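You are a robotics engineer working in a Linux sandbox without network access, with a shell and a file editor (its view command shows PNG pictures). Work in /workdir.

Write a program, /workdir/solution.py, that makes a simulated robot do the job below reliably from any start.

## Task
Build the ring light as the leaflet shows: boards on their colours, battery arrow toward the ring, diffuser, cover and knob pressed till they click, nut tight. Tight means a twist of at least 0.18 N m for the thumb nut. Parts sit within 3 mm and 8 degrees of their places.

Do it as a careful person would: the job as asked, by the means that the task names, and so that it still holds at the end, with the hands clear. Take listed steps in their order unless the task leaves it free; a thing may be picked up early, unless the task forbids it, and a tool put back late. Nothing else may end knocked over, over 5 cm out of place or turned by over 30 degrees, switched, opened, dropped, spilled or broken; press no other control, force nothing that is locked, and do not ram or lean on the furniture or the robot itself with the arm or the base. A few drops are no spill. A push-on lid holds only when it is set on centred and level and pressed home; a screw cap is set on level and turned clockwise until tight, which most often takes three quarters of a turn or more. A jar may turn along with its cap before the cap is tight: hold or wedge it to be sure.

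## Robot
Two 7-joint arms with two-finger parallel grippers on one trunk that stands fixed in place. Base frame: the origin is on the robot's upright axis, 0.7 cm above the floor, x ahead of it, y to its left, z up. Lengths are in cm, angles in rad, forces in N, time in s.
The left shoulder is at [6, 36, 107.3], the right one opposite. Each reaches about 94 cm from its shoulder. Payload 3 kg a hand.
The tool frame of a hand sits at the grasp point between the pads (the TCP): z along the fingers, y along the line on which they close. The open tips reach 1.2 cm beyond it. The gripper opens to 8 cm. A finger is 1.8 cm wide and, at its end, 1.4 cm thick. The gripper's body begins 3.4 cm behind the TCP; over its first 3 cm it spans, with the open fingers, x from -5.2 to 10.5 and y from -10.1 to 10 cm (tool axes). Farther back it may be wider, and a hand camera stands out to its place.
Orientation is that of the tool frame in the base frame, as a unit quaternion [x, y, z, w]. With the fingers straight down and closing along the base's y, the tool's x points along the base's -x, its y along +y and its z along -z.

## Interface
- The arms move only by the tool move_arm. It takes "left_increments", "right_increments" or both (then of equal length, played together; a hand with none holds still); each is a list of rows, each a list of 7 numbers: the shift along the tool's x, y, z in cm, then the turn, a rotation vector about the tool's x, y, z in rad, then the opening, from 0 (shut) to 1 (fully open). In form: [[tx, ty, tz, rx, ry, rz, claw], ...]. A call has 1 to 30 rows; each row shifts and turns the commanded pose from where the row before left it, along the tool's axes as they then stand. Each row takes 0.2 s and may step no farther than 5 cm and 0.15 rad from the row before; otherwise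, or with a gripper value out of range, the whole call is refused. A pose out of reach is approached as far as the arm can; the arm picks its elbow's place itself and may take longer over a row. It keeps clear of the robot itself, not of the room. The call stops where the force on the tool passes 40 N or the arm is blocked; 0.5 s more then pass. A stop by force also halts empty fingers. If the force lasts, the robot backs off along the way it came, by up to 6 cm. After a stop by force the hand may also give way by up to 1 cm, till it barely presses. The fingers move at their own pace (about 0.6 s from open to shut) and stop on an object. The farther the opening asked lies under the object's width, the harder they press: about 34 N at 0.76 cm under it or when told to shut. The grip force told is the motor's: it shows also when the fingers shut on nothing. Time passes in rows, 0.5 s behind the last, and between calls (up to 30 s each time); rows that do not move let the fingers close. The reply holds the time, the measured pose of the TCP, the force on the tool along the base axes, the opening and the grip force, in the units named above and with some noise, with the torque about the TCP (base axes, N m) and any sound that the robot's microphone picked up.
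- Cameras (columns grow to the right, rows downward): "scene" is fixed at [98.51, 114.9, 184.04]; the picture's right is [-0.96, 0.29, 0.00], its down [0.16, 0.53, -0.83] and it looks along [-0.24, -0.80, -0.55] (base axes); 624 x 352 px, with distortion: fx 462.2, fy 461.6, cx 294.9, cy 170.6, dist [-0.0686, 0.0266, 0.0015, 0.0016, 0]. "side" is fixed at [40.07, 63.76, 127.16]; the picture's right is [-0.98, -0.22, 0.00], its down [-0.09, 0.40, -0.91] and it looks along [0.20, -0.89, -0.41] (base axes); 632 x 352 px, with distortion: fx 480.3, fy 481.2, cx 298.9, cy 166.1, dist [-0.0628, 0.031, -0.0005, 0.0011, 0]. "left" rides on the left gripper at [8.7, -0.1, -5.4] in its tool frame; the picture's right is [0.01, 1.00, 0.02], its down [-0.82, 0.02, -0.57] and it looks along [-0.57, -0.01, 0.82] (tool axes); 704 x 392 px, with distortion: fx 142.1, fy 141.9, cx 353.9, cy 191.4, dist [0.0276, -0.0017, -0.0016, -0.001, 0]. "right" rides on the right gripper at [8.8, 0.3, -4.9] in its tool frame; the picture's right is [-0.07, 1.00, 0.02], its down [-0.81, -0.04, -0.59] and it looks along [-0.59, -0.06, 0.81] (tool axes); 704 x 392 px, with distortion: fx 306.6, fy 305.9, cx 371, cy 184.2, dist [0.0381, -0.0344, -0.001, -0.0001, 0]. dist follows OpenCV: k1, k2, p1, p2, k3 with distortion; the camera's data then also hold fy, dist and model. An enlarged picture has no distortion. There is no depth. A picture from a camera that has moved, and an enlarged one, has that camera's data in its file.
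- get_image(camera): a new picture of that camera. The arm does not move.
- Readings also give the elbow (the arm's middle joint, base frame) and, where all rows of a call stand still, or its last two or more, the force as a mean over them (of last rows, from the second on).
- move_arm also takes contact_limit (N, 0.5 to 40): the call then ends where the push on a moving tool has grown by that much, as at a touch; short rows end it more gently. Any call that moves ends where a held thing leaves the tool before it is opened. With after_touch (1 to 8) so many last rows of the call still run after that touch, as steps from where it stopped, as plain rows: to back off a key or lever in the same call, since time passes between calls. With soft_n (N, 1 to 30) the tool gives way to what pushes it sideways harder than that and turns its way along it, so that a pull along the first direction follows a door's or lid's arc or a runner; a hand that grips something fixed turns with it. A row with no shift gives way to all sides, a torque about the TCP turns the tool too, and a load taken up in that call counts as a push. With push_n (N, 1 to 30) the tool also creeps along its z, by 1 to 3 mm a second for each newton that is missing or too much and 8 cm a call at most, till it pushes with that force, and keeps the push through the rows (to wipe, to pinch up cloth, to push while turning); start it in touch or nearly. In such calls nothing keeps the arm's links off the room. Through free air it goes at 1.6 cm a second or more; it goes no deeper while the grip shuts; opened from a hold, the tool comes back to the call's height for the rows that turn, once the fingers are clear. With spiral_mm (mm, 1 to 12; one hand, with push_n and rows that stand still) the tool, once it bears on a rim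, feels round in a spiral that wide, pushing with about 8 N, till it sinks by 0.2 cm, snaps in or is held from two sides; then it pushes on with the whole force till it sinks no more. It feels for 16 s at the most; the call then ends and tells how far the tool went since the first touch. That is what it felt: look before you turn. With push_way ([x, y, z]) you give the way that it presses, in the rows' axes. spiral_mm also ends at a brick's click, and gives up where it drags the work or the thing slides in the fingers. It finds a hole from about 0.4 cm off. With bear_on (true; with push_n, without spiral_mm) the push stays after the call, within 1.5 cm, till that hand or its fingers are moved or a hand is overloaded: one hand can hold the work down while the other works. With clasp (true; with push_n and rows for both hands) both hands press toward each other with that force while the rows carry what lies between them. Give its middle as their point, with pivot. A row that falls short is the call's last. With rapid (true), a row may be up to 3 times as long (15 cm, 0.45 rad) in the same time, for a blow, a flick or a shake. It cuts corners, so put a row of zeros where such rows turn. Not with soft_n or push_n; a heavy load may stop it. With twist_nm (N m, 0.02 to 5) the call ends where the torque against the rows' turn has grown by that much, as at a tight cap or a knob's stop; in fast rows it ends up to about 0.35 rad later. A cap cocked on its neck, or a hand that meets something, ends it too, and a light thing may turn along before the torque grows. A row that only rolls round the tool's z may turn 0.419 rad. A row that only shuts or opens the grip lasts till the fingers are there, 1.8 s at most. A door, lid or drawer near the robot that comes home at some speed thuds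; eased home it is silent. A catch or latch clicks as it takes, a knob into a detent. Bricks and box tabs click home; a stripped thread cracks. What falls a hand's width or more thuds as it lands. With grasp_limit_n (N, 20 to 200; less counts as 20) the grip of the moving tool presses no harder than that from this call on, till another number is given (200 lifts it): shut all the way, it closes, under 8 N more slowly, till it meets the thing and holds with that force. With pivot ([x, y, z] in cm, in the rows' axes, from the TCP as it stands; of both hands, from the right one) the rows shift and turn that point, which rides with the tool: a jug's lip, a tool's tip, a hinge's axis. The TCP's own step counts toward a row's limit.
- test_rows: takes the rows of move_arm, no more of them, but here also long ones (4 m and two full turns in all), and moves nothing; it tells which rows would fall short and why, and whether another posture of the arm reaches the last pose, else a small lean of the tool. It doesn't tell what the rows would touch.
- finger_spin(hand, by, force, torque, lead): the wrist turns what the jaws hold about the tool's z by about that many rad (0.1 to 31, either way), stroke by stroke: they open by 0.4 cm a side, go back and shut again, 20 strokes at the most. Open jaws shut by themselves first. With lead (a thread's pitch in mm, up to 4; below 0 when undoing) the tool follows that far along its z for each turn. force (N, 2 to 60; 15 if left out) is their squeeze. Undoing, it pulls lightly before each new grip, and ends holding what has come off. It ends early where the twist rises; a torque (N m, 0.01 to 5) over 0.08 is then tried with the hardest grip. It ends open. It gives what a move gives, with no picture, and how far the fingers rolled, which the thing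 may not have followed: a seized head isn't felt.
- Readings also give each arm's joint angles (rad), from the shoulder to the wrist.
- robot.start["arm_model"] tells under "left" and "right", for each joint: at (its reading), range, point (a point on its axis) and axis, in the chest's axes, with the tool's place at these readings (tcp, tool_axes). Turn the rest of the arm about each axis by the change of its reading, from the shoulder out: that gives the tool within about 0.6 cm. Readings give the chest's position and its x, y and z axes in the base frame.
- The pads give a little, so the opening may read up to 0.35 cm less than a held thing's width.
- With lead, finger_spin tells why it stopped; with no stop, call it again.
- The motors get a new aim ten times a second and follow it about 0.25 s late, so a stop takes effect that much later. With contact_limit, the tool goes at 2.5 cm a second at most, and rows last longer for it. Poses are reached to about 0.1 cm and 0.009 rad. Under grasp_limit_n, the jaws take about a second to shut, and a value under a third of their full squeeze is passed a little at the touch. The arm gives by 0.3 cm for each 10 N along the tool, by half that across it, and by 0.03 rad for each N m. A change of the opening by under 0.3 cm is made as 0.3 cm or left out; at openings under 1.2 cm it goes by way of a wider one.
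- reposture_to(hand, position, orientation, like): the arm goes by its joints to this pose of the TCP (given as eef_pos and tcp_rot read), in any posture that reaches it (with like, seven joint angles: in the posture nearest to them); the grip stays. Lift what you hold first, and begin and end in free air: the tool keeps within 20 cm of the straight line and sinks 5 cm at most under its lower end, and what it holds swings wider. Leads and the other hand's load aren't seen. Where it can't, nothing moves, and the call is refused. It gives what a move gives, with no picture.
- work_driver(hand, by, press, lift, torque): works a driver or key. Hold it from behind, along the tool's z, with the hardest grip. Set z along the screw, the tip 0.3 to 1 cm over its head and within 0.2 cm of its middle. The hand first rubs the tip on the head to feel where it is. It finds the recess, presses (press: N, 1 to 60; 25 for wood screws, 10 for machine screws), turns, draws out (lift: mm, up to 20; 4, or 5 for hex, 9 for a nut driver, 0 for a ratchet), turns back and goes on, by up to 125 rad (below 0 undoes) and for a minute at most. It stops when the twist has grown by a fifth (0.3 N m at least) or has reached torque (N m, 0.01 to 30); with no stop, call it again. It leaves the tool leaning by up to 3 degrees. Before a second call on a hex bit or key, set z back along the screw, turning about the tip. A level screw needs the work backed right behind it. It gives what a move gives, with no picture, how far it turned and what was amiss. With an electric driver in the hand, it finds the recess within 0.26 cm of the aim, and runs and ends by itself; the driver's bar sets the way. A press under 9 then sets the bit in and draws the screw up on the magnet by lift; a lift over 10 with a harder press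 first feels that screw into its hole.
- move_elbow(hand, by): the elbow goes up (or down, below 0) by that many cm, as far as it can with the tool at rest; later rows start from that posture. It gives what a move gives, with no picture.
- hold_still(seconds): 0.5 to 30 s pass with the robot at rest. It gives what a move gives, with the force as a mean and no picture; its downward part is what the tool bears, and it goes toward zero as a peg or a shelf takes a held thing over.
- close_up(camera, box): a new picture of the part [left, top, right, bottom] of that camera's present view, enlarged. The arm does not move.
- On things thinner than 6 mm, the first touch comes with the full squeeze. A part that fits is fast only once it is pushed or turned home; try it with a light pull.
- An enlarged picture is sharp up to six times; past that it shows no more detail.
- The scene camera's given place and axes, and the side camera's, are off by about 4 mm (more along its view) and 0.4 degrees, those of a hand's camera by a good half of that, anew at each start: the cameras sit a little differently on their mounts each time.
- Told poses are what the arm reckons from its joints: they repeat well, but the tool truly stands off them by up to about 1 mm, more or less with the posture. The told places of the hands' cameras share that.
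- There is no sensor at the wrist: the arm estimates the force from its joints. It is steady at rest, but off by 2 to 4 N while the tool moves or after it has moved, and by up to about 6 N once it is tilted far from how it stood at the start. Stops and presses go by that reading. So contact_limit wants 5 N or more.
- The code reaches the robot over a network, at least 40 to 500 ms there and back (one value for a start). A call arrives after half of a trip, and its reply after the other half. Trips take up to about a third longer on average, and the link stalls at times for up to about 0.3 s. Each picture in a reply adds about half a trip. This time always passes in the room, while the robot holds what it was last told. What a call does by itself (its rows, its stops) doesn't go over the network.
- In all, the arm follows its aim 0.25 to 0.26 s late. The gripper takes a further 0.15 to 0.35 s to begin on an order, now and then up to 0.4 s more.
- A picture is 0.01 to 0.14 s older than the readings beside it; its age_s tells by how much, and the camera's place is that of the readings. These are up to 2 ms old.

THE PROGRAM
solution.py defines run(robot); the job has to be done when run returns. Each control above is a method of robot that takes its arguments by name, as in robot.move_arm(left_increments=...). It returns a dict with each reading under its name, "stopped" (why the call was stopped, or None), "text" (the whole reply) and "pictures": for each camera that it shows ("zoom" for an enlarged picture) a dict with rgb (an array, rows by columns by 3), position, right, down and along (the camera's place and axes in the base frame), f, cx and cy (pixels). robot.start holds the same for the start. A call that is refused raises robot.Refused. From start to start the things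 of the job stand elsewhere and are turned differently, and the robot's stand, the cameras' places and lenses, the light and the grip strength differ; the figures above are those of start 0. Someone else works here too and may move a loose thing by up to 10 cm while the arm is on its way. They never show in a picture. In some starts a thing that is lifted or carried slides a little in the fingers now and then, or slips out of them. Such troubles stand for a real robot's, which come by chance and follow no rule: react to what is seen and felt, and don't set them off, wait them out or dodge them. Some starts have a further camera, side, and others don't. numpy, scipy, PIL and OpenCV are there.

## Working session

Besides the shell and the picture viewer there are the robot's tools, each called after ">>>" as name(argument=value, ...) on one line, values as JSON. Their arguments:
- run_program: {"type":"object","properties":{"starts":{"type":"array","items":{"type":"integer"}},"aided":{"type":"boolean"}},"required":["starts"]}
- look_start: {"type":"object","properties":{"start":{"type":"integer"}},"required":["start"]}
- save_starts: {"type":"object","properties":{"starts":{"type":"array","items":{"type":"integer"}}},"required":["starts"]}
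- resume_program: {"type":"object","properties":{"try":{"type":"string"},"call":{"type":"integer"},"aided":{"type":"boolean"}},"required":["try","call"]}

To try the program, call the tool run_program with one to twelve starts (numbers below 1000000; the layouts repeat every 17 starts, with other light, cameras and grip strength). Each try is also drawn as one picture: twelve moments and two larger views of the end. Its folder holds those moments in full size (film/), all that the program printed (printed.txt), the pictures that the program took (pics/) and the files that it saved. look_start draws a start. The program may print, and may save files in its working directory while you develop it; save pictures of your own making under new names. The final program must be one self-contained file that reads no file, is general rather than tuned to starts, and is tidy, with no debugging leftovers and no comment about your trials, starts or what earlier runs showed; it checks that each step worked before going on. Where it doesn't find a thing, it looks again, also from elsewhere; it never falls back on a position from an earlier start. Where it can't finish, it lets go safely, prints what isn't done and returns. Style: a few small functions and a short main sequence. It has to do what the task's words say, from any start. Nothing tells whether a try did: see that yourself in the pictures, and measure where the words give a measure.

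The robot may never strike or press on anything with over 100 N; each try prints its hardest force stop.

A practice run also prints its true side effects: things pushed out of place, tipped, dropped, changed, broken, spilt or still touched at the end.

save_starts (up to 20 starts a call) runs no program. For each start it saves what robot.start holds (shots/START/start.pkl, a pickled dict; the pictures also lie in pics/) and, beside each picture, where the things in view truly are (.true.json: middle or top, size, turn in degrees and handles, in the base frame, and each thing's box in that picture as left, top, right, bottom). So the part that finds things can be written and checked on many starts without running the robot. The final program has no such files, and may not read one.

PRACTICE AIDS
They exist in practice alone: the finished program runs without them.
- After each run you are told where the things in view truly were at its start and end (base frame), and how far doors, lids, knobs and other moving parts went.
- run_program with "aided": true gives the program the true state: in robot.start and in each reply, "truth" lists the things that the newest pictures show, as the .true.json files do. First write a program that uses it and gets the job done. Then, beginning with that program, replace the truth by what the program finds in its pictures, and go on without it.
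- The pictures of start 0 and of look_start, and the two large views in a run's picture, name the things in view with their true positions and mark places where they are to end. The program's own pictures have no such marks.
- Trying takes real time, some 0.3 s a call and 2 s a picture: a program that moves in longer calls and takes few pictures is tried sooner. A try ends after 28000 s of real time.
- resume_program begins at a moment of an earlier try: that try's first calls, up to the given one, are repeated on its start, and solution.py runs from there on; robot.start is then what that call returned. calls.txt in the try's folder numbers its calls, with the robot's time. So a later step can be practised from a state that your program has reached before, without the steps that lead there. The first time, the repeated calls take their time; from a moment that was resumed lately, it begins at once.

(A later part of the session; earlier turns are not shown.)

```bash
cd /workdir && cat src/f_plan.py src/g_work.py src/h_main.py
```

```text
# ---------------------------------------------------------------- choosing a grasp

Grasp = namedtuple("Grasp", "cost tool width opening firm")
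Plan = namedtuple("Plan", "cost grasp goal")
PITCHES = (0, 12, 22, 32, 42, -10, -18)


def grasps(part, scale):
    """Ways to hold the part; tool is the hand's pose in the part's frame."""
    holds, leans = part.holds, {pitch: on_tips(pitch) for pitch in PITCHES}.items()
    if roll_of(part.pose):
        holds = part.axles
        leans = [(pitch, hand(0, 0, 0, 0, pitch) @ frame(z=-depth))
                 for pitch in range(-180, 180, 3) for depth in (0.7, 0.95)]
    for hold, room in itertools.product(holds, (1.2, 0.5)):
        tips, width = rigid(sized(np.eye(4), scale) @ hold.tips), hold.width * scale
        opening = min(width + room, OPEN)
        outside = hand_points(opening)
        for pitch, lean in leans:
            if opening > width + 0.1 and not part.shape.meets(apply(tips @ lean, outside) / scale):
                cost = hold.cost + abs(pitch) / 15 + 1 / (opening - width)
                yield Grasp(cost, tips @ lean, width, opening, hold.cost < MAKESHIFT)


class Planner:
    """Weighs the ways to move one part among all the others."""

    def __init__(self, bench, part):
        self.bench, self.part, self.grasps = bench, part, list(grasps(part, bench.scale))
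        self.tight, self.roomy = (Relief(bench, margin, part) for margin in (0.1, 0.6))

    def effort(self, tool, opening):
        """The cost of having the hand at this pose; infinite if it can't be there."""
        cost, points = self.bench.arm.strain(tool), hand_points(opening)
        if cost == np.inf or self.tight.gap(tool, points) < 0.05:
            return np.inf
        return cost + 3 * (self.roomy.gap(tool, points) < 0.05)

    def plan(self, start, goals, firmly=False):
        """The easiest way to take the part from start to one of the goals, or None."""
        best, arm, part = Plan(np.inf, None, None), self.bench.arm, self.part
        picks = [(grasp.cost + self.effort(rigid(start) @ grasp.tool, grasp.opening), grasp)
                 for grasp in self.grasps if grasp.firm or not firmly]
        turns = [0] if roll_of(start) else range(0, 360, part.period)
        for (first, grasp), goal, turn in itertools.product(
                sorted(picks, key=lambda pick: pick[0]), goals, turns):
            if first >= best.cost:
                break
            goal = goal @ frame(yaw=turn)
            before, after = rigid(start) @ grasp.tool, rigid(goal) @ grasp.tool
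            swing = arm.twist(after) + arm.bearing(after) - arm.twist(before) - arm.bearing(before)
            cost = first + self.effort(after, grasp.width + 0.5)
            cost += abs(swing) * (30 + part.shape.radius ** 2) / 1e4 + distance(start, goal) / 30
            if cost < best.cost:
                best = Plan(cost, grasp, goal)
        return best if best.grasp else None

    def spots(self, room=0.9):
        """Poses for the part on free mat, the nearest first."""
        bench, pose = self.bench, self.part.pose
        free = bench.mat & (self.roomy.height(CHART) < bench.level + 0.1)
        free, spots = ndimage.distance_transform_edt(free) * CELL > room, []
        places = CHART[::10, ::10][free[::10, ::10]]
        for turn in range(0, self.part.period, 45):
            lying = sized(frame(z=bench.level, yaw=yaw_of(pose) + turn), bench.scale)
            feet = places[:, None] + apply(lying, self.part.shape.surface(20))[:, :2]
            spots += [frame(*place) @ lying for place in places[charted(free, feet).all(1)]]
        return sorted(spots, key=lambda spot: distance(spot, pose))

    def stopover(self, seats):
        """An easy move to a free spot from which the part can be taken to a seat, or None."""
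        start, ways = self.part.pose, []
        for spot in self.spots()[:240] if self.plan(start, [start]) else []:
            there, onward = self.plan(start, [spot]), self.plan(spot, seats, firmly=True)
            if there and onward:
                ways.append(there._replace(cost=there.cost + onward.cost))
            if len(ways) == 12:
                break
        return min(ways, key=lambda way: way.cost, default=None)

    def righting(self):
        """A move to open mat that rolls a tipped part far enough to settle on its next face.

        Where things near it are in the way of that, it is only carried there.
        """
        shape, pose, roll = self.part.shape, self.part.pose, roll_of(self.part.pose)
        spots = self.spots(room=4)[:100:10]
        for angle in (*range(75, 50, -3), 0):
            goals = [shape.laid(spot, self.bench.level, turn, roll - np.sign(roll) * angle)
                     for spot in spots for turn in range(0, 360, 90)]
            if plan := self.plan(pose, goals):
                return plan
        raise Trouble(f"the {self.part.name} has tipped over where it can't be gripped")

    def haul(self):
        """Where shut fingertips best bear on the part, and a free way to where it can be gripped."""
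        bench, pose, top = self.bench, self.part.pose, self.part.shape.grid(20)
        flats = apply(pose, top[ndimage.minimum_filter(top[..., 2], 3) > 0.9 * top[..., 2]])
        feet = apply(pose, self.part.shape.surface(12) * [1, 1, 0])
        tool = min((frame(*point, yaw) @ on_tips(pitch) for point in flats[::len(flats) // 60 + 1]
                    for yaw in range(0, 360, 20) for pitch in PITCHES),
                   key=lambda tool: self.effort(tool, 0) + distance(tool, pose) / 4 + tool[2, 2])
        for length, turn in itertools.product((4, 6, 9), sorted(range(-180, 180, 15), key=abs)):
            way = apply(frame(yaw=bench.arm.bearing(pose) + turn), [-length, 0, 0])
            short = frame(*0.7 * way) @ pose
            if (self.effort(tool, 0) < np.inf and charted(bench.mat, feet + way).mean() > 0.7
                    and min(self.tight.gap(frame(*way * k / 9), feet) for k in range(2, 10)) > -0.1
                    and self.plan(short, [short])):
                return tool, way
        raise Trouble(f"the {self.part.name} can't be reached where it lies")


# ---------------------------------------------------------------- handling the parts

def pick(bench, part, grasp):
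    """Closes in on the part by sight, grips it, and notes how it sits in the fingers."""
    def above(height):
        return frame(*height * up) @ rigid(part.pose) @ grasp.tool

    arm, views, tool = bench.arm, [], rigid(part.pose) @ grasp.tool
    up = tool[:3, ::2] @ tool[2, ::2] / norm(tool[2, ::2])  # upward along the pads
    over = max(apply(part.pose, part.shape.box(0)) @ up) + 0.35 - min(apply(tool, PAD) @ up)
    arm.opening = grasp.opening
    travel(bench, above(7))
    track(bench, part, views)
    arm.reach(above(over), stride=2)
    track(bench, part, views)
    arm.settle(above(over))
    arm.unloaded = arm.read("ft_force")
    if arm.shift((above(0) - above(over))[:3, 3], stride=0.5, contact_limit=10):
        raise Trouble(f"the fingers met something beside the {part.name}")
    arm.grip(0)
    if abs(arm.width + 0.1 - grasp.width) > 0.3:
        raise Trouble(f"the fingers missed the {part.name}")
    views.clear()
    track(bench, part, views)
    bench.held, bench.grip, bench.taken_from = part, inv(arm.pose) @ part.pose, part.pose
    bench.seen_grip = inv(arm.pose) @ fit(views, part.shape, part.pose, arm.pose, SLIDES[1]).pose


def let_go(bench):
    """Opens the fingers a little and lifts them off."""
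    bench.solids()
    bench.held = None
    bench.arm.grip(max(bench.arm.opening, bench.arm.width + 0.6))
    bench.arm.shift([0, 0, 4.5], stride=1)


def set_down(bench, pose):
    arm = bench.arm
    travel(bench, raised(pose @ inv(bench.grip), 2.5))
    with suppress(Trouble):
        check_grip(bench)
        arm.reach(raised(pose @ inv(bench.grip), 1), stride=1)
    arm.touch_down(6)
    arm.ease()
    let_go(bench)


def free_hand(bench):
    """After a mishap: lays down what is still held, and lifts the open fingers."""
    arm = bench.arm
    for _ in range(3):
        arm.grip(arm.opening)
        if bench.held and arm.width > 0.4:
            planner = Planner(bench, bench.held)
            spot = min([*planner.spots(), bench.taken_from],
                       key=lambda spot: distance(spot, arm.pose) / 10 + 5 * spot[2, 3]
                       + planner.effort(raised(spot @ inv(bench.grip), 1), arm.width + 1.2))
            with suppress(Trouble):
                return set_down(bench, spot)
    return let_go(bench)


def set_in(bench, part, seat):
    """Lines the held part up over its seat by sight, and lowers it in by touch."""
    def above(height):
        return raised(bench.housing.pose @ seat @ inv(bench.grip), height * bench.scale)

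    def is_in():
        way_left = ((arm.pose - above(part.rest)) @ bench.grip)[2, 3]
        arm.ease()
        return way_left < 0.22

    arm = bench.arm
    for ring in (arc(0.1)[::20], arc(0.2)[::12], arc(0.1)[10::20]):
        views = []
        travel(bench, above(part.entry + 1.8))
        for _ in range(2):
            check_grip(bench)
            track(bench, bench.housing, views, seat)
            arm.reach(above(part.entry + 0.6), stride=1)
        for offset in [(0, 0), *-ring, (0, 0)]:
            arm.settle(frame(*offset) @ above(part.entry + 0.5), bench.grip[:3, 3])
            arm.touch_down(8)
            if is_in():
                return let_go(bench)
            check_grip(bench)
        arm.move(arm.aim, push_n=14, spiral_mm=3, push_way=(-arm.pose[2, :3]).tolist())
        arm.bear(10)
        if is_in():
            return let_go(bench)
    raise Trouble(f"the {part.name} does not go in")


def drag(bench, part, tool, way):
    """Slides the part along the mat, under the shut fingertips."""
    arm = bench.arm
    arm.opening = 0
    travel(bench, raised(tool, 2))
    arm.touch_down(8)
    arm.shift(way, stride=0.3)
    arm.ease()
    arm.shift([0, 0, 4.5], stride=1)
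    part.pose = frame(*way) @ part.pose


def advance(bench, part):
    """One move of the part: to its seat if that can be done, else to a better place."""
    planner, seats = Planner(bench, part), [bench.housing.pose @ seat for seat in part.seats]
    tipped = roll_of(part.pose)
    if not tipped and (plan := planner.plan(part.pose, seats, firmly=True)):
        pick(bench, part, plan.grasp)
        set_in(bench, part, inv(bench.housing.pose) @ plan.goal)
    elif plan := planner.righting() if tipped else planner.stopover(seats):
        pick(bench, part, plan.grasp)
        set_down(bench, plan.goal)
    else:
        drag(bench, part, *planner.haul())


# ---------------------------------------------------------------- making the parts fast

THREAD = 0.1


def press(bench, part, times):
    """Presses on the part with the fingertips, harder and harder unless it clicks.

    A ring is spanned by open fingers.
    """
    arm, planner, top = bench.arm, Planner(bench, part), part.shape.top * bench.scale
    hole = norm(part.shape.surface(4)[:, :2], axis=1).min() * bench.scale + 0.25
    opening, offset = (OPEN, np.sqrt(hole ** 2 - 5.3 ** 2)) if hole > 5.3 else (0, 0)
    tools = [frame(*part.pose[:3, 3], yaw) @ hand(offset, 0, top + 1.8, 0)
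             for yaw in yaw_of(bench.housing.pose) + np.arange(0, 360, 90)]
    for tool in sorted(tools, key=lambda tool: planner.effort(tool, opening))[:times]:
        if not arm.clicked and planner.effort(tool, opening) < np.inf:
            arm.opening = opening
            travel(bench, raised(tool, 1))
            arm.settle(tool)
            arm.touch_down(12)
            for force in (18, 24, 29, 33):
                if not arm.clicked:
                    arm.bear(force)
            arm.ease()
            arm.shift([0, 0, 3])


def check_down(bench, part):
    locate(bench, part)
    if part.pose[2, 3] > (bench.housing.pose @ part.seats[0])[2, 3] + 0.28:
        raise Trouble(f"the {part.name} is not all the way down")


def push_in(bench, part):
    press(bench, part, 1)
    check_down(bench, part)


def snap_in(bench, part):
    press(bench, part, 4)
    if not bench.arm.clicked:
        raise Trouble(f"the {part.name} did not click")


def screw_tight(bench, nut):
    """Turns the nut down in strokes of the wrist, till it stops three fresh grips in a row.

    A stop recoils a little, so one more short stroke follows. The hand presses down all the
    while, so that the housing does not turn along.
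    """
    arm, width, refusals = bench.arm, nut.holds[0].width * bench.scale, 0
    nut.pose = sized(frame(*nut.pose[:3, 3], arm.bearing(nut.pose) + 180), bench.scale)
    pick(bench, nut, Grasp(0, hand(0, 0, 0.85 * bench.scale + TIP, 0), width, width + 0.6, True))
    bench.held, start = None, levelled(arm.pose) @ hand(0, 0, 0, 180)
    bottom = (bench.housing.pose @ nut.seats[0])[2, 3]
    while True:
        arm.bear(12)
        stroke, limit = (235, 0.26) if refusals < 3 else (24, 0.6)
        arm.move(arm.aim @ frame(yaw=stroke), push_n=12, twist_nm=limit)
        angle = arm.twist(start) - arm.twist(arm.pose)
        refusals = refusals + 1 if angle < 30 else 0
        arm.ease()
        arm.grip(width + 0.6)
        start, nut.pose = (raised(pose, -THREAD * angle / 360) for pose in (start, nut.pose))
        if refusals == 4 or nut.pose[2, 3] < bottom - 0.4:
            break
        arm.settle(start)
        arm.grip(0)
    arm.shift([0, 0, 4.5], stride=1)
    check_down(bench, nut)
    if refusals < 4:
        raise Trouble("the nut is not tight yet")


# ---------------------------------------------------------------- the job

def holds(turns, width, tip, cost=0, x=0, y=0):
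    """Holds with the hand turned so, at both signs of the offsets along its own x and y."""
    return [Hold(frame(yaw=turn) @ frame(*offset, tip), width, cost)
            for turn in turns for offset in itertools.product({x, -x}, {y, -y})]


def kit():
    """The loose parts, in the order of the leaflet."""
    by_x, by_y, around, tray = (90, 270), (0, 180), range(0, 360, ROUND), frame(TRAY, 0, FLOOR)
    board = (holds(by_y, 1.8, 0.55) + holds(by_y, 1.8, 1.05, MAKESHIFT)
             + holds(by_x, 1.4, 0.55, MAKESHIFT) + holds(by_x, 1.4, 1.05, MAKESHIFT))
    battery = (holds(by_y, 3.6, 1.1) + holds(by_y, 3.6, 1.1, MAKESHIFT, x=2)
               + holds(by_x, 6, 1.1, MAKESHIFT))
    cover = [hold for tip, cost in ((0.7, 0), (1.3, 1.2), (1.75, 2.1)) for hold in
             holds(by_y, 4.8, tip, cost) + holds(by_y, 4.8, tip, cost + MAKESHIFT + 1, x=2.7)
             + holds(by_x, 7.2, tip, cost + MAKESHIFT)
             + holds(by_x, 7.2, tip, cost + MAKESHIFT + 1, x=1.9)]
    jaws = holds(by_x, 0.85, 2.4, MAKESHIFT, y=4.18)
    cradle = (holds(by_y, 2.8, 0.2) + holds(by_y, 2.8, 0.2, MAKESHIFT, x=2) + jaws
              + holds(by_y, 2.8, 2.4, MAKESHIFT + 2, x=4.2))
    nut = holds(around, 2.6, 0.6) + holds(around, 2.6, 1.05, MAKESHIFT)
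    return [
        *[Part(f"{name} board", BOARDS[colour], [], board)
          for name, colour in (("yellow", YELLOW), ("blue", BLUE)) for _ in range(2)],
        Part("diffuser", DIFFUSER, [frame(z=FLOOR)], holds(around, 4.2, 0.5, y=POCKET),
             period=ROUND, fasten=snap_in),
        Part("battery", BATTERY, [tray], battery, holds(by_x, 6, 1.05), rest=0.45, fasten=push_in),
        Part("cover", COVER, [tray], cover, holds(by_x, 7.2, 1.25),
             period=180, entry=2.1, rest=0.15, fasten=snap_in),
        Part("cradle", CRADLE, [frame(z=HUB, yaw=90)], cradle, jaws, period=180, entry=1.85),
        Part("nut", NUT, [frame(z=HUB + 0.8)], nut, holds(by_x, 2.6, 0.75),
             period=ROUND, entry=1.1, rest=0.65, fasten=screw_tight),
        Part("knob", KNOB, [frame(SHAFT, 0, HUB)], holds(around, 2.2, 0.45), holds(by_x, 2.2, 0.8),
             period=ROUND, rest=0.2, fasten=snap_in)]


def seat_taken(bench, part):
    """The number of the seat in which the part is seen to sit, or None."""
    for number, seat in enumerate(part.seats):
        offset = inv(bench.housing.pose @ seat) @ part.pose
        lift = (apply(offset, part.shape.points) - part.shape.points)[:, 2].max()
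        if (norm(offset[:2, 3]) < 0.28 and lift < part.rest + 0.32
                and abs(wrap(yaw_of(offset), part.period)) <= ROUND / 2):
            return number
    return None


def build_in(bench, part):
    """Moves the part till it is seen in its seat and makes it fast; tells if it had to be moved."""
    bench.arm.clicked, moved, troubles = False, False, []
    for _ in range(12):
        try:
            locate(bench, bench.housing)
            if part in bench.built:
                bench.detach(part)
            locate(bench, part)
            number = 0 if bench.arm.clicked else seat_taken(bench, part)
            if number is None:
                moved = True
                advance(bench, part)
                continue
            if part.fasten:
                part.fasten(bench, part)
            bench.attach(part, number)
            return moved
        except Trouble as trouble:
            print(f"{part.name}: {trouble}")
            free_hand(bench)
            troubles.append(str(trouble))
            if troubles.count(troubles[-1]) == 4:
                break
    raise Trouble(f"the {part.name} could not be fitted")


def lay_boards(bench, boards):
    """Lays the boards in, and goes over them again till none has been jolted out of its pocket."""
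    for _ in range(5):
        if not sum(build_in(bench, board) for board in boards):
            return
    raise Trouble("the boards do not stay in their pockets")


def run(robot):
    bench, idle = Bench(robot, kit()), Arm(robot, "left")
    try:
        idle.reach(hand(*idle.shoulder + [32, 2, 3], 0))
        set_up(bench)
        lay_boards(bench, bench.loose[:4])
        while bench.loose:
            build_in(bench, bench.loose[0])
        print("The ring light is built.")
    except Trouble as trouble:
        print(f"Stopped: {trouble}. Not done:", ", ".join(part.name for part in bench.loose))
    with suppress(Trouble):
        travel(bench, hand(*bench.arm.shoulder + [45, 0, 0], 0))
```

```bash
cd /workdir && sed -n 68,112p src/b_view.py; cat src/z_debug.py src/x_exp6.py tools/t14.py tools/sh.sh
```

```text
        kind = np.round(np.arctan2(normals[..., 1], normals[..., 0]) * 12 / np.pi).astype(int)
        return maps[kind % 12, v, u] @ np.sqrt(shape.trust[chosen])

    def nearest_edges(self, pixels, normals, reach):
        """Distance, merit and strength of the best edge along each normal."""
        offsets, rows = np.arange(-14, 15), np.arange(len(pixels))
        tensor = sample(self.tensor, pixels[:, None] + offsets[:, None] * normals[:, None])
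        profile = edge_strength(tensor, normals[:, :1], normals[:, 1:])
        before, here, after = profile[:, :-2], profile[:, 1:-1], profile[:, 2:]
        bend = np.maximum(2 * here - before - after, 1e-6)
        shifts = offsets[1:-1] + np.clip((after - before) / (2 * bend), -0.5, 0.5)
        merit = here * (here > before) * (here >= after) * np.exp(-(shifts.T / reach).T ** 2 / 2)
        return [values[rows, merit.argmax(1)] for values in (shifts, merit, here)]


def camera_pose(picture):
    pose = np.eye(4)
    axes = np.column_stack([picture[name] for name in ("right", "down", "along")])
    pose[:3, :3], pose[:3, 3] = Rotation.from_matrix(axes).as_matrix(), picture["position"]
    return pose


def sample(image, pixels):
    return cv2.remap(image, np.float32(pixels), None, cv2.INTER_LINEAR)


def edge_strength(tensor, nx, ny):
    """How clearly (0 to 1) an edge runs across the direction nx, ny."""
    xx, xy, yy = np.moveaxis(tensor, -1, 0)
    across = np.maximum(nx * nx * xx + 2 * nx * ny * xy + ny * ny * yy, 0)
    contrast = np.maximum(np.sqrt(across) - np.sqrt(abs(xx + yy - across)) - 0.08, 0)
    return contrast / (contrast + 0.5)


def in_sight(views, shape, pose):
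    sights = [(view, view.shown(shape, pose)) for view in views]
    return [(view, chosen) for view, chosen in sights if len(chosen) > 10]


def search(views, shape, placed, span):
    """The step within span at which the shape's edges best cover those of the pictures."""
    random, free = np.random.default_rng(0), np.count_nonzero(span)
    best, limit, travel = np.zeros((1, 6)), span, np.inf
    while free and travel > 4:
        steps = np.resize(best, (100 * free ** 2, 6))


# ================================================================ DEBUG LAYER (practice only)
import time, traceback, pickle, zlib, base64
np.set_printoptions(precision=2, suppress=True, linewidth=200)
LOGF = open('log.txt', 'w'); G = dict(n=0, bench=None, pic=0, tag='', truth={}, t0=time.time())
def log(*a): print(*a, file=LOGF, flush=True)
def extra(r): return ' | '.join(l.split('; the commanded')[0] for l in r['text'].split('\n') if not l.startswith(('left_','right_','time','chest','right joints','left joints')))
def draw(view, shape, pose, txt=''):
    im = np.clip(255*(view.rgb[..., ::-1]/255)**.7, 0, 255).astype(np.uint8).copy()
    for u in view.project(apply(pose, shape.points)[view.shown(shape, pose)]):
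        cv2.circle(im, tuple(int(round(x*8)) for x in u), 9, (0, 0, 255), -1, cv2.LINE_AA, 3)
    cv2.putText(im, txt, (3, 40), 0, .7, (255, 0, 255), 2); return im
def ps(p): return 'None' if p is None else '[%.2f %.2f %.2f y%.1f t%.1f]' % (*p[:3, 3], yaw_of(p), tilt_of(p))
_fit = fit
def fit(views, shape, pose, axes, span, slack=0.0):
    f = _fit(views, shape, pose, axes, span, slack)
    if G['tag'] not in ('take_stock', 'find_housing') and not G.get('quiet'):
        d = step_of(inv(axes) @ f.pose @ inv(pose) @ axes); G['n'] += 1
        log('      fit', G['n'], G['tag'], 'v%d dof%d q%.2f' % (len(views), np.count_nonzero(span), f.quality), 'n%d' % sum(len(m.points) for m in f.matches), 'mm', (d[:3]*10).round(1), 'deg', np.degrees(d[3:]).round(1))
        if views: cv2.imwrite('f%03d.jpg' % G['n'], draw(views[-1], shape, f.pose, '%d %s %.2f' % (G['n'], G['tag'], f.quality)), [cv2.IMWRITE_JPEG_QUALITY, 70])
    return f
_best = best_fit
def best_fit(views, shape, poses, span):
    if G['tag'] != 'examine': return _best(views, shape, poses, span)
    G['quiet'] = 1; f = _best(views, shape, poses, span); G['quiet'] = 0; G['n'] += 1
    log('      fit', G['n'], 'examine x%d dof%d q%.2f' % (len(poses), np.count_nonzero(span), f.quality), 'n%d' % sum(len(m.points) for m in f.matches), ps(f.pose))
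    if views: cv2.imwrite('f%03d.jpg' % G['n'], draw(views[-1], shape, f.pose, '%d %.2f' % (G['n'], f.quality)), [cv2.IMWRITE_JPEG_QUALITY, 70])
    return f
def wrapf(name, before=None, after=None):
    f = globals()[name]
    def g(*a, **k):
        old = G['tag']; G['tag'] = name
        if before: log(before(*a, **k))
        try: r = f(*a, **k)
        except Trouble as e:
            log('  TROUBLE in', name, str(e)[:90]); raise
        finally: G['tag'] = old
        if after: log(after(r, *a, **k))
        return r
    globals()[name] = g
def now(): return 'call %d t=%.0f real %.0f' % (G['calls'], G['bench'].arm.reading['time'], time.time()-G['t0'])
wrapf('build_in', lambda b, p: '== %s %s' % (p.name, now()))
wrapf('survey', lambda b, s: '  survey %s %s' % (s, now()))
wrapf('take_stock', None, lambda r, b, v: '  stock ' + ' '.join(p.name[:6]+ps(p.pose) for p in b.loose))
wrapf('find_housing', None, lambda r, b, v: '  housing %s level %.2f' % (ps(b.housing.pose), b.level))
wrapf('find_surroundings', None, lambda r, b, v: '  easel %s counter %.1f tint %s' % (ps(b.easel.pose), b.counter, b.tint))
wrapf('calibrate', None, lambda r, b: '  cal %s s %.4f mount %s' % (ps(b.housing.pose), b.scale, list(step_of(b.mount).round(4).tolist())))
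wrapf('examine', None, lambda r, b, p, g: '  examine %s %s -> %s %s %s' % (p.name, ps(g), r, ps(p.pose), now()))
wrapf('feel_level', None, lambda r, b: '  felt %.2f' % b.level)
wrapf('drag', lambda b, p, t, w: '  drag %s at %s pitch %.0f twist %.0f stretch %.1f way %s %s' % (p.name, (inv(p.pose)@t)[:3, 3], np.degrees(np.arcsin(t[2, 0])), b.arm.twist(t), b.arm.stretch(t), w, now()))
wrapf('track'); wrapf('check_grip')
wrapf('pick', lambda b, p, g: '  pick %s pitch %.0f w %.2f open %.2f h %.2f twist %.0f stretch %.1f %s' % (p.name, np.degrees(np.arcsin((rigid(p.pose)@g.tool)[2, 0])), g.width, g.opening, g.tool[2, 3], b.arm.twist(rigid(p.pose)@g.tool), b.arm.stretch(rigid(p.pose)@g.tool), now()),
      lambda r, b, p, g: '  picked w %.2f F %.0f' % (b.arm.width, b.arm.read('grip_force')))
def _si(b, p, s): G['seat'] = s; t = b.housing.pose@s@inv(b.grip); return '  set_in twist %.0f stretch %.1f %s' % (b.arm.twist(t), b.arm.stretch(t), now())
wrapf('set_in', _si)
wrapf('set_down', lambda b, p: '  set_down %s %s' % (ps(p), now()))
wrapf('free_hand', lambda b: '  free_hand w %.2f %s' % (b.arm.width, now()))
def tz(b): return ' '.join('%s %s' % (t['name'][-6:], t['foot_top_z']) for t in b.arm.robot.get_image(camera='right').get('truth', []) if 'housing' in t['name'] or 'pack' in t['name'])
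wrapf('press', lambda b, p, n: '  press %s %s' % (tz(b) if n == 1 else '', now()), lambda r, b, p, n: '  pressed %s' % (tz(b) if n == 1 else '')); wrapf('screw_tight', lambda b, p: '  screw %s' % now())
wrapf('seat_taken', None, lambda r, b, p: '  seat_taken %s %s' % (r, ps(min((inv(b.housing.pose@s)@p.pose for s in p.seats), key=lambda o: norm(o[:3, 3])))))
def wrapm(name):
    f = getattr(Arm, name)
    def g(self, *a, **k):
        c0 = G['calls']; r = f(self, *a, **k); b = G['bench']
        rel = (inv(rigid(b.housing.pose@G['seat']))@self.pose@rigid(b.grip)) if b.held and 'seat' in G else None
        if name == 'settle':
            pt = a[1] if len(a) > 1 else (0, 0, 0); log('    settle', G['calls']-c0, (apply(a[0], pt)-apply(self.pose, pt))*10)
        elif name != 'move' or r or set(k)-{'stride'} or 'heard' in self.reading['text']:
            log('    '+name, [x for x in a if np.isscalar(x)], sorted(set(k)-{'stride'}), G['calls']-c0, 'F', self.read('ft_force')-self.unloaded, 'rel '+ps(rel) if rel is not None and norm(rel[:3, 3]) < 4 else 'tcp %s tw %.0f Mz %.2f w %.2f' % (self.pose[:3, 3], self.twist(self.pose), self.read('moment')[2], self.width), extra(self.reading)[:150], *([(t['name'][-5:], t['yaw'], t['foot_top_z'][0]) for t in self.robot.get_image(camera='right').get('truth', []) if 'housing' in t['name'] or 'nut' in t['name']] if 'twist_nm' in k else []))
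        return r
    setattr(Arm, name, g)
for n_ in ('move', 'bear', 'ease', 'settle'): wrapm(n_)
def state(b):
    a = b.arm
    return dict(b={k: getattr(b, k) for k in ('mount', 'level', 'scale', 'counter', 'tint', 'mat')}, H=b.housing.pose, E=b.easel.pose, calls=G['calls'],
                parts=[(p.pose, p.seats, b.built.get(p)) for p in G['parts']], a=dict({k: getattr(a, k) for k in ('shoulder', 'camera', 'aim', 'opening', 'clicked', 'unloaded')}, lens=dict(a.lens, rgb=a.lens['rgb']*0)))
def restore(S, robot=None):
    b = Bench.__new__(Bench); a = b.arm = Arm.__new__(Arm); vars(b).update(S['b']); vars(a).update(S['a'], robot=robot, side='right', reading=robot and robot.start)
    b.housing, b.easel = Part('housing', HOUSING, pose=S['H']), Part('easel', EASEL, pose=S['E']); P = G['parts'] = kit(); b.held = b.grip = b.taken_from = None
    if 'J' in S:
        S['parts'] = [(None, [], j[1]) for j in S['J']] + [(p, s, None) for p, s in S['loose']]; q = frame(yaw=90); p, s, j = S['parts'][7]
        S['parts'][7] = (None if p is None else p@q, [x@q for x in s], None if j is None else j@q)
    b.built = {p: x[2] for p, x in zip(P, S['parts']) if x[2] is not None}; b.loose = [p for p in P if p not in b.built]
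    for p, x in zip(P, S['parts']): p.pose, p.seats = x[:2]
    b.reshape(); G['bench'] = b; G['calls'] = S['calls']; return b
def saving(name):
    f = globals()[name]
    def g(b, p):
        if p is not b.housing: open('s%04d.pkz' % G['calls'], 'wb').write(zlib.compress(pickle.dumps(state(b))))
        return f(b, p)
    globals()[name] = g
saving('locate'); saving('advance')
_binit = Bench.__init__
def binit(self, *a): _binit(self, *a); G['bench'] = self; G['parts'] = list(self.loose)
Bench.__init__ = binit
class Spy:
    def __init__(s, r): s.r = r; s.start = r.start; s.Refused = r.Refused; G['calls'] = 0
    def __getattr__(s, n):
        def f(**k): G['calls'] += 1; return getattr(s.r, n)(**k)
        return f
_run = run
def run(robot):
    try: _run(Spy(robot))
    except Exception: log(traceback.format_exc()); print(traceback.format_exc()[-400:])
    log('END', now())

_build_in = build_in
def build_in(bench, p):
    def truth(p):
        return [(t['centre'], t['yaw'], t.get('tilt')) for t in bench.arm.robot.get_image(camera='right').get('truth', []) if {'battery': 'pack'}.get(p.name, p.name) in t['name']]
    big = bench.scale > 1
    want = dict(battery=1+big, cover=2-big, cradle=1, nut=1+big, knob=2-big).get(p.name, 0); k = 0
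    for attempt in range(5):
        if k == want: break
        log('== tip %s' % p.name)
        try:
            locate(bench, p)
            pose = p.pose; roll = 0 if k == 0 else roll_of(pose)
            p.pose = p.shape.laid(pose, bench.level, 0, 90); pl = Planner(bench, p); p.pose = pose
            spots = [s @ frame(yaw=t) for s in pl.spots(room=3)[:100:10] for t in range(0, 360, 90)]; t0 = time.time(); period = p.period; p.period = 360
            for turn, spin in itertools.product(range(75, 50, -3), (0, 45, 90, 135) if period == ROUND and k == 0 else [0]):
                plan = pl.plan(pose @ frame(yaw=spin), [p.shape.laid(s, bench.level, 0, roll + sg*turn) for s in spots for sg in ([np.sign(roll)] if roll else [1, -1])])
                if plan: break
            p.period = period; log('TIP', p.name, roll, turn, bool(plan), '%.0fs' % (time.time()-t0))
            if plan: p.pose = pose @ frame(yaw=spin)
            go = plan or Planner(bench, p).plan(pose, pl.spots(room=4)[:30])
            pick(bench, p, go.grasp); set_down(bench, go.goal); k += bool(plan); locate(bench, p); log('RESULT tip', p.name, ps(p.pose), roll_of(p.pose), truth(p))
        except Trouble as e:
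            log('RESULT', p.name, e); free_hand(bench)
    if want: p.pose = None
    return _build_in(bench, p)
# re-run recognise on logged examines: t14.py RUN [min-call max-call] [all]
exec(open('/workdir/tools/off.py').read())
run=sys.argv[1]; lo,hi=map(int,sys.argv[2:4]); show='all' in sys.argv
os.makedirs('/tmp/off/'+run,exist_ok=True); os.chdir('/tmp/off/'+run)
S=sorted(int(f[-8:-4]) for f in glob.glob('/workdir/runs/%s/*.pkz'%run)); zc=zoom_calls(run); zs=zooms(run)
Q={}; _rec=recognise; _bf=best_fit
def recognise(*a): Q['f']=_rec(*a); return Q['f']
def best_fit(v,s,*a):
    f=_bf(v,s,*a)
    if s in MARKS.values(): Q.setdefault('u',[]).append(round(float(f.quality),2))
    return f
for l in open('/workdir/runs/%s/log.txt'%run):
    m=re.match(r'  examine (battery|cover|cradle|nut|knob) \[(\S+) (\S+) (\S+) y(\S+) t(\S+)\] -> (\w+) (\[.*\]) call (\d+)',l)
    if not m or not lo<=int(m[9])<=hi: continue
    c=int(m[9]); b=load(run,max(s for s in S if s<c)); p=[q for q in b.loose if q.name==m[1]][0]
    g=sized(frame(*map(float,m.groups()[1:5])),b.scale)
    if m[1]=='cradle' and run<'027': g=g@frame(yaw=90)
    i=zc.index(c); views=[]
    for n in zs[i-1:i+1]:
        pic=picture(run,n); views.append(View(pic,b.mount,hand_solids(camera_pose(pic)@inv(b.arm.camera),8)+b.solids(p)))
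    V=list(views); look_from=lambda *a: V and [V.pop(0)]; t=time.time(); Q.clear(); ok=examine(b,p,g); f=Q['f']; pose=p.pose if ok else f.pose
    pts=apply(f.pose,p.shape.points); sunk=np.mean(Relief(b,0,p).height(pts)>pts[:,2]+.4)
    old=np.array(list(map(float,m[8][1:-1].replace('y','').replace('t','').split())))
    if show or ok!=(m[7]=='True') or ok and (norm(old[:2]-pose[:2,3])>.06 or abs(old[4]-tilt_of(pose))>3 or sunk>.1 or max(Q.get('u',[0,0])[1:])>.25 or m[1]=='battery' and Q['u'][0]<.6):
        print(run,c,m[1],m[7],m[8] if m[7]=='True' else ps(g),'=>',ok,ps(pose),'q%.2f sunk%.2f u%s %.0fs'%(f.quality,sunk,Q.get('u',0),time.time()-t),flush=True)
        cv2.imwrite('/tmp/off/%s_%d.jpg'%(run,c),np.hstack([cv2.resize(draw(v,p.shape,pose,'%d %.2f'%(c,f.quality)),(480,360)) for v in views]))
#!/bin/bash
/workdir/tools/lg.sh "$1" "$2" "$3" | sed -E "s/the right tool went since the first touch//; s/\['push_n', 'push_way', 'spiral_mm'\]/spiral/; s/\(right hand\)//; s/: the torque grew by the amount asked//; s/\['push_n', 'twist_nm'\]/T/; s/ \[\]//g; s/ call [0-9]+ t=[0-9]+$//; s/examine ([a-z ]+) \[[^]]*\] ->/ex \1/" | cut -c1-170
```

```bash
cd /workdir && grep -nE "^(==|TIP|RESULT)|TROUBLE|passed its limit|  pick |set_down|drag" runs/030_start198/log.txt | cut -c1-230 | tail -80
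```

```text
252:== yellow board call 296 t=436 real 464
258:== blue board call 304 t=451 real 477
264:== blue board call 312 t=467 real 490
270:== diffuser call 320 t=482 real 502
276:  pick diffuser pitch -0 w 3.93 open 5.13 h 1.67 twist 41 stretch 67.2 call 329 t=498 real 515
325:== tip battery
334:TIP battery 0 75 True 1s
335:  pick battery pitch -24 w 5.62 open 6.82 h 1.85 twist 99 stretch 56.0 call 393 t=574 real 644
352:  set_down [62.62 -38.42 77.00 y-172.7 t75.0] call 402 t=597 real 665
368:RESULT tip battery [62.49 -37.88 77.06 y-172.7 t90.0] 90 [([62.4, -36.8, 77.1], -173.0, 90)]
369:== battery call 424 t=642 real 721
432:  pick battery pitch 48 w 5.62 open 6.82 h 1.69 twist 53 stretch 49.7 call 477 t=901 real 1034
449:  set_down [65.03 -42.75 75.84 y-172.7 t15.0] call 491 t=921 real 1051
465:  pick battery pitch -0 w 3.37 open 4.57 h 2.23 twist -31 stretch 51.5 call 516 t=955 real 1094
530:== tip cover
537:TIP cover 0 75 True 0s
538:  pick cover pitch -18 w 6.74 open 7.94 h 2.07 twist -39 stretch 64.4 call 593 t=1062 real 1259
555:  set_down [78.37 -48.21 77.58 y-128.9 t75.0] call 602 t=1073 real 1273
580:RESULT tip cover [75.20 -45.45 77.74 y48.5 t180.0] 180 [([75.3, -45.4, 76.6], -131.0, 180)]
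581:== tip cover
588:TIP cover -180 75 True 0s
589:  pick cover pitch 45 w 6.74 open 7.94 h 0.50 twist 101 stretch 53.7 call 641 t=1150 real 1359
606:  set_down [72.57 -48.62 78.18 y-176.4 t105.0] call 649 t=1162 real 1372
619:RESULT tip cover [72.62 -49.36 77.65 y3.5 t90.0] -90 [([72.6, -48.1, 77.7], -176.0, 90)]
620:== cover call 673 t=1198 real 1412
639:  pick cover pitch 54 w 6.74 open 7.94 h 1.94 twist 58 stretch 59.1 call 695 t=1250 real 1463
656:  set_down [72.52 -50.30 76.00 y3.5 t15.0] call 708 t=1269 real 1481
672:  pick cover pitch -0 w 4.50 open 5.70 h 2.42 twist -30 stretch 59.7 call 731 t=1302 real 1525
774:== tip cradle
777:TIP cradle 0 75 True 1s
778:  pick cradle pitch -24 w 0.80 open 2.00 h 3.12 twist 86 stretch 66.2 call 905 t=1466 real 1827
795:  set_down [64.23 -2.96 76.68 y75.0 t75.0] call 915 t=1480 real 1842
807:RESULT tip cradle [64.00 -2.87 76.72 y75.3 t90.0] -90 [([62.2, -2.3, 76.7], 173.0, 90)]
808:== cradle call 938 t=1509 real 1889
822:  pick cradle pitch 45 w 0.80 open 2.00 h 2.92 twist 91 stretch 47.8 call 956 t=1548 real 1926
839:  set_down [64.88 -0.46 75.76 y165.2 t15.0] call 966 t=1572 real 1944
853:  pick cradle pitch -0 w 2.62 open 3.82 h 1.39 twist -91 stretch 61.1 call 990 t=1607 real 1994
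897:== tip nut
904:TIP nut 0 72 True 2s
905:  pick nut pitch -24 w 2.44 open 3.64 h 1.57 twist 36 stretch 49.1 call 1044 t=1683 real 2085
922:  set_down [65.00 -43.17 76.58 y-0.0 t72.0] call 1057 t=1699 real 2099
938:RESULT tip nut [65.11 -42.80 76.64 y-1.2 t90.0] -90 [([65.2, -42.0, 76.7], -1.0, 90)]
939:== nut call 1081 t=1740 real 2152
962:  pick nut pitch 45 w 2.44 open 3.64 h 1.37 twist 49 stretch 53.2 call 1103 t=1791 real 2201
979:  set_down [65.00 -42.75 75.86 y179.0 t21.0] call 1117 t=1811 real 2216
995:  pick nut pitch -0 w 2.44 open 3.64 h 1.76 twist 6 stretch 51.5 call 1142 t=1845 real 2258
1044:  pick nut pitch -0 w 2.44 open 3.04 h 2.00 twist 135 stretch 63.2 call 1186 t=1897 real 2319
1132:== tip knob
1141:TIP knob 0 69 True 4s
1142:  pick knob pitch -24 w 2.06 open 3.26 h 1.62 twist -131 stretch 69.7 call 1426 t=2257 real 3273
1147:    move [] [] 1 F [0.5 0.1 0.2] tcp [ 83.74 -41.76  79.22] tw -131 Mz 0.14 w 3.23 stops so far: 1, the hardest at 40 N | stopped in row 3 (right hand): the force on the tool passed its limit at 40 N (the readings are from af
1148:  TROUBLE in pick stopped in row 3 (right hand): the force on the tool passed its limit at 40 N (the reading
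1149:RESULT knob stopped in row 3 (right hand): the force on the tool passed its limit at 40 N (the readings are from after the stop); the commanded pose is now the measured one
1151:== tip knob
1160:TIP knob 0 69 True 4s
1161:  pick knob pitch -24 w 2.06 open 3.26 h 1.62 twist -131 stretch 69.8 call 1438 t=2283 real 3298
1166:    move [] [] 1 F [-0.4 -0.3 -0.3] tcp [ 83.6  -41.96  79.07] tw -130 Mz 0.28 w 3.25 stops so far: 2, the hardest at 40 N | stopped in row 3 (right hand): the force on the tool passed its limit at 40 N (the readings are from
1167:  TROUBLE in pick stopped in row 3 (right hand): the force on the tool passed its limit at 40 N (the reading
1168:RESULT knob stopped in row 3 (right hand): the force on the tool passed its limit at 40 N (the readings are from after the stop); the commanded pose is now the measured one
1170:== tip knob
1179:TIP knob 0 69 True 4s
1180:  pick knob pitch -24 w 2.06 open 3.26 h 1.62 twist -131 stretch 69.7 call 1450 t=2308 real 3321
1191:  TROUBLE in pick the fingers met something beside the knob
1192:RESULT knob the fingers met something beside the knob
1194:== tip knob
1203:TIP knob 0 69 True 4s
1204:  pick knob pitch -24 w 2.06 open 3.26 h 1.62 twist -131 stretch 69.8 call 1470 t=2340 real 3363
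1221:  set_down [77.50 -48.20 76.38 y-180.0 t69.0] call 1478 t=2358 real 3381
1238:RESULT tip knob [77.54 -47.62 76.45 y179.6 t90.0] 90 [([77.6, -46.9, 76.5], 179.0, 90)]
1239:== tip knob
1250:TIP knob -90 69 True 2s
1251:  pick knob pitch -24 w 2.06 open 3.26 h 0.36 twist 54 stretch 66.1 call 1510 t=2435 real 3483
1268:  set_down [77.50 -47.77 77.19 y-0.4 t159.0] call 1523 t=2453 real 3498
1284:RESULT tip knob [77.49 -47.02 76.65 y3.9 t175.2] -180 [([77.4, -47.0, 76.2], -161.0, 180)]
1285:== knob call 1549 t=2484 real 3549
1306:  pick knob pitch -24 w 2.06 open 3.26 h -0.12 twist -127 stretch 63.6 call 1567 t=2518 real 3576
1323:  set_down [77.50 -46.80 76.92 y-0.0 t111.0] call 1577 t=2533 real 3588
1342:  pick knob pitch -24 w 2.06 open 3.26 h 1.14 twist 55 stretch 66.3 call 1604 t=2585 real 3656
1359:  set_down [77.50 -44.73 75.79 y0.5 t21.0] call 1614 t=2596 real 3667
1375:  pick knob pitch -0 w 2.06 open 3.26 h 1.62 twist 23 stretch 64.0 call 1636 t=2628 real 3705
```

```bash
cd /workdir && awk '/== tip battery/{f=1} f' runs/030_start306/log.txt | grep -E "^(==|TIP|RESULT)|TROUBLE|examine battery|fit .* examine|pick |set_down" | cut -c1-200 | head -110
```

```text
== tip battery
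      fit 190 examine x2 dof4 q0.82 n743 [54.92 -41.72 74.57 y120.7 t0.0]
      fit 191 examine x12 dof4 q0.82 n743 [54.92 -41.72 74.57 y120.7 t0.0]
      fit 192 examine x3 dof6 q0.83 n740 [54.95 -41.71 74.56 y120.6 t0.7]
      fit 193 examine x1 dof2 q0.98 n144 [54.93 -41.73 74.57 y120.7 t0.0]
      fit 194 examine x1 dof2 q0.31 n144 [54.99 -41.83 74.57 y-59.3 t0.0]
      fit 195 examine x1 dof2 q0.00 n0 [54.92 -41.72 76.73 y120.7 t180.0]
      fit 196 examine x1 dof2 q0.00 n0 [54.92 -41.72 76.73 y-59.3 t180.0]
  examine battery [54.92 -41.72 74.63 y120.8 t0.0] -> True [54.92 -41.72 74.65 y120.7 t0.0] call 369 t=536 real 617
TIP battery 0 75 True 0s
  pick battery pitch -21 w 6.33 open 7.53 h 2.00 twist -7 stretch 37.4 call 369 t=536 real 617
      fit 209 pick v1 dof4 q0.75 n350 mm [ 1.  -0.  -0.5] deg [-0.  -0.3  0. ]
  set_down [53.99 -42.24 76.43 y75.7 t75.0] call 382 t=559 real 637
      fit 214 examine x2 dof4 q0.78 n482 [54.71 -42.44 76.45 y75.4 t90.0]
      fit 215 examine x12 dof4 q0.22 n832 [55.79 -42.46 74.64 y75.5 t0.0]
      fit 216 examine x3 dof6 q0.79 n482 [54.72 -42.44 76.45 y75.4 t89.5]
      fit 217 examine x1 dof6 q0.79 n482 [54.72 -42.44 76.45 y75.4 t89.5]
      fit 218 examine x1 dof2 q0.99 n72 [54.62 -42.49 76.45 y75.4 t90.0]
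      fit 219 examine x1 dof2 q0.23 n72 [54.70 -42.42 76.45 y-104.6 t90.0]
      fit 220 examine x1 dof2 q0.03 n216 [56.80 -42.98 76.45 y75.4 t90.0]
      fit 221 examine x1 dof2 q0.04 n216 [56.80 -42.98 76.45 y-104.6 t90.0]
  examine battery [54.03 -42.32 76.43 y75.7 t75.0] -> True [54.71 -42.44 76.50 y75.4 t90.0] call 406 t=604 real 700
RESULT tip battery [54.71 -42.44 76.50 y75.4 t90.0] 90 [([55.8, -42.8, 76.6], 75.0, 90)]
== tip battery
      fit 222 examine x2 dof4 q0.79 n482 [54.70 -42.45 76.41 y75.4 t90.0]
      fit 223 examine x12 dof4 q0.22 n832 [55.70 -42.47 74.66 y75.5 t0.0]
      fit 224 examine x3 dof6 q0.79 n482 [54.71 -42.45 76.41 y75.4 t89.7]
      fit 225 examine x1 dof6 q0.79 n482 [54.71 -42.45 76.41 y75.4 t89.7]
      fit 226 examine x1 dof2 q0.99 n72 [54.57 -42.52 76.41 y75.4 t90.0]
      fit 227 examine x1 dof2 q0.21 n72 [54.69 -42.41 76.41 y-104.6 t90.0]
      fit 228 examine x1 dof2 q0.02 n216 [56.80 -43.00 76.41 y75.4 t90.0]
      fit 229 examine x1 dof2 q0.03 n216 [56.79 -42.99 76.41 y-104.6 t90.0]
  examine battery [54.71 -42.44 76.50 y75.4 t90.0] -> True [54.70 -42.45 76.50 y75.4 t90.0] call 416 t=634 real 731
TIP battery 90 75 True 1s
  pick battery pitch -27 w 6.33 open 7.53 h 0.68 twist -52 stretch 36.1 call 416 t=634 real 732
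      fit 242 pick v1 dof4 q0.73 n125 mm [-0.5 -0.  -0.8] deg [-0. -1.  0.]
  set_down [54.73 -42.43 77.22 y75.4 t165.0] call 424 t=648 real 747
      fit 247 examine x2 dof4 q0.55 n482 [55.28 -42.49 76.77 y-103.7 t180.0]
      fit 248 examine x12 dof4 q0.43 n832 [55.26 -42.50 74.64 y76.3 t0.0]
      fit 249 examine x3 dof6 q0.56 n482 [55.26 -42.49 76.79 y76.3 t178.9]
      fit 250 examine x36 dof4 q0.55 n482 [55.28 -42.49 76.77 y-103.7 t180.0]
      fit 251 examine x1 dof6 q0.56 n482 [55.26 -42.49 76.79 y-103.7 t179.0]
  examine battery [54.73 -42.42 77.45 y76.0 t165.2] -> False [54.73 -42.42 77.45 y76.0 t165.2] call 442 t=671 real 799
      fit 259 examine x2 dof4 q0.42 n832 [55.28 -42.49 74.58 y-103.9 t0.0]
      fit 260 examine x12 dof4 q0.41 n832 [55.27 -42.50 74.60 y76.2 t0.0]
      fit 261 examine x3 dof6 q0.43 n832 [55.34 -42.50 74.57 y-103.8 t1.9]
      fit 262 examine x36 dof4 q0.50 n482 [55.29 -42.47 76.72 y-104.1 t180.0]
  examine battery [55.25 -42.50 74.65 y75.0 t0.0] -> False [54.73 -42.42 77.45 y76.0 t165.2] call 456 t=723 real 864
      fit 263 examine x2 dof4 q0.29 n654 [69.36 -38.89 74.67 y85.0 t0.0]
      fit 264 examine x12 dof4 q0.28 n489 [69.11 -39.14 74.24 y-94.4 t0.0]
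      fit 265 examine x3 dof6 q0.37 n305 [70.04 -39.31 73.38 y-101.0 t22.1]
      fit 266 examine x36 dof4 q0.51 n802 [68.61 -39.35 77.07 y-97.1 t90.0]
  examine battery [69.00 -38.50 74.65 y-95.0 t0.0] -> False [54.73 -42.42 77.45 y76.0 t165.2] call 460 t=755 real 903
      fit 267 examine x2 dof4 q0.18 n833 [85.21 -11.23 78.38 y83.7 t0.0]
      fit 268 examine x12 dof4 q0.20 n833 [86.18 -10.54 77.97 y-95.5 t0.0]
      fit 269 examine x3 dof6 q0.21 n795 [85.43 -11.56 79.19 y-110.0 t15.9]
      fit 270 examine x36 dof4 q0.26 n445 [85.63 -11.23 75.74 y71.1 t90.0]
  examine battery [84.25 -11.50 77.95 y-95.0 t0.0] -> False [54.73 -42.42 77.45 y76.0 t165.2] call 465 t=785 real 944
      fit 271 examine x2 dof4 q0.17 n779 [83.30 -44.99 76.79 y-90.9 t0.0]
      fit 272 examine x12 dof4 q0.24 n750 [83.53 -44.79 76.17 y-95.7 t0.0]
      fit 273 examine x3 dof6 q0.26 n778 [84.89 -44.06 77.34 y-110.8 t25.6]
      fit 274 examine x36 dof4 q0.41 n423 [83.26 -44.79 76.41 y-95.5 t90.0]
      fit 275 examine x1 dof6 q0.58 n306 [84.02 -44.83 75.80 y-94.0 t69.9]
  examine battery [82.25 -45.25 76.85 y100.0 t0.0] -> False [54.73 -42.42 77.45 y76.0 t165.2] call 469 t=814 real 985
      fit 283 examine x2 dof4 q0.43 n832 [55.26 -42.50 74.61 y76.3 t0.0]
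      fit 284 examine x12 dof4 q0.43 n832 [55.26 -42.50 74.61 y76.3 t0.0]
      fit 285 examine x3 dof6 q0.44 n832 [55.31 -42.52 74.60 y76.2 t1.7]
      fit 286 examine x36 dof4 q0.53 n482 [55.27 -42.48 76.73 y76.1 t180.0]
  examine battery [55.25 -42.50 74.65 y-105.0 t0.0] -> False [54.73 -42.42 77.45 y76.0 t165.2] call 483 t=863 real 1047
      fit 287 examine x2 dof4 q0.30 n652 [69.36 -38.88 74.68 y84.8 t0.0]
      fit 288 examine x12 dof4 q0.36 n641 [68.93 -38.84 74.68 y84.4 t0.0]
      fit 289 examine x3 dof6 q0.35 n645 [69.49 -39.04 75.85 y74.9 t25.1]
      fit 290 examine x36 dof4 q0.53 n802 [68.59 -39.31 77.11 y-96.7 t90.0]
      fit 291 examine x1 dof6 q0.59 n232 [69.80 -39.09 75.23 y-96.7 t107.5]
  examine battery [69.00 -38.50 74.65 y-95.0 t0.0] -> False [54.73 -42.42 77.45 y76.0 t165.2] call 487 t=895 real 1089
      fit 292 examine x2 dof4 q0.00 n0 [95.00 -6.50 74.65 y5.0 t0.0]
  examine battery [95.00 -6.50 74.65 y5.0 t0.0] -> False [54.73 -42.42 77.45 y76.0 t165.2] call 487 t=895 real 1089
      fit 293 examine x2 dof4 q0.18 n833 [85.38 -11.36 78.13 y84.4 t0.0]
      fit 294 examine x12 dof4 q0.20 n795 [86.74 -11.93 77.75 y68.8 t0.0]
      fit 295 examine x3 dof6 q0.22 n794 [86.51 -12.18 78.10 y71.3 t16.3]
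      fit 296 examine x36 dof4 q0.29 n436 [85.57 -11.31 76.16 y-104.9 t90.0]
  examine battery [84.25 -12.25 77.95 y-95.0 t0.0] -> False [54.73 -42.42 77.45 y76.0 t165.2] call 491 t=926 real 1132
      fit 304 examine x2 dof4 q0.42 n832 [55.26 -42.50 74.63 y76.3 t0.0]
      fit 305 examine x12 dof4 q0.42 n832 [55.26 -42.50 74.63 y76.3 t0.0]
      fit 306 examine x3 dof6 q0.43 n832 [55.32 -42.50 74.61 y-103.8 t1.6]
      fit 307 examine x36 dof4 q0.52 n482 [55.27 -42.48 76.77 y76.1 t180.0]
  examine battery [55.25 -42.50 74.65 y75.0 t0.0] -> False [54.73 -42.42 77.45 y76.0 t165.2] call 506 t=979 real 1197
      fit 308 examine x2 dof4 q0.32 n499 [69.14 -39.12 74.26 y-94.7 t0.0]
      fit 309 examine x12 dof4 q0.38 n645 [68.95 -38.84 74.69 y84.5 t0.0]
      fit 310 examine x3 dof6 q0.36 n652 [69.48 -39.04 75.90 y74.4 t25.9]
      fit 311 examine x36 dof4 q0.52 n450 [68.79 -39.11 77.93 y-95.2 t180.0]
      fit 312 examine x1 dof6 q0.77 n280 [69.01 -39.19 77.34 y-89.7 t153.7]
  examine battery [69.00 -38.25 74.65 y-95.0 t0.0] -> False [54.73 -42.42 77.45 y76.0 t165.2] call 510 t=1010 real 1241
      fit 313 examine x2 dof4 q0.31 n363 [51.58 15.39 74.35 y80.9 t0.0]
      fit 314 examine x12 dof4 q0.34 n378 [49.45 14.06 74.88 y174.8 t0.0]
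      fit 315 examine x3 dof6 q0.40 n364 [51.77 16.26 73.34 y81.6 t9.7]
      fit 316 examine x36 dof4 q0.73 n398 [53.38 16.17 76.18 y-95.2 t90.0]
      fit 317 examine x1 dof6 q0.84 n379 [53.48 17.18 76.25 y-95.4 t88.4]
  examine battery [50.50 14.00 74.65 y85.0 t0.0] -> False [54.73 -42.42 77.45 y76.0 t165.2] call 512 t=1042 real 1273
      fit 318 examine x2 dof4 q0.25 n760 [69.00 -44.49 75.07 y174.8 t0.0]
      fit 319 examine x12 dof4 q0.27 n778 [67.85 -43.18 74.92 y85.2 t0.0]
      fit 320 examine x3 dof6 q0.35 n398 [68.40 -44.35 73.43 y-175.0 t20.3]
      fit 321 examine x36 dof4 q0.49 n459 [67.98 -44.03 77.45 y84.7 t180.0]
  examine battery [69.00 -44.75 74.65 y175.0 t0.0] -> False [54.73 -42.42 77.45 y76.0 t165.2] call 516 t=1065 real 1311
RESULT battery the battery is not to be seen
== battery call 521 t=1095 real 1325
      fit 322 examine x1 dof4 q0.93 n2307 [70.86 -22.79 74.64 y-95.4 t0.0]
      fit 329 examine x2 dof4 q0.42 n832 [55.28 -42.51 74.59 y-103.8 t0.0]
      fit 330 examine x12 dof4 q0.42 n832 [55.28 -42.51 74.58 y-103.8 t0.0]
      fit 331 examine x3 dof6 q0.44 n832 [55.34 -42.53 74.58 y-103.8 t1.9]
```

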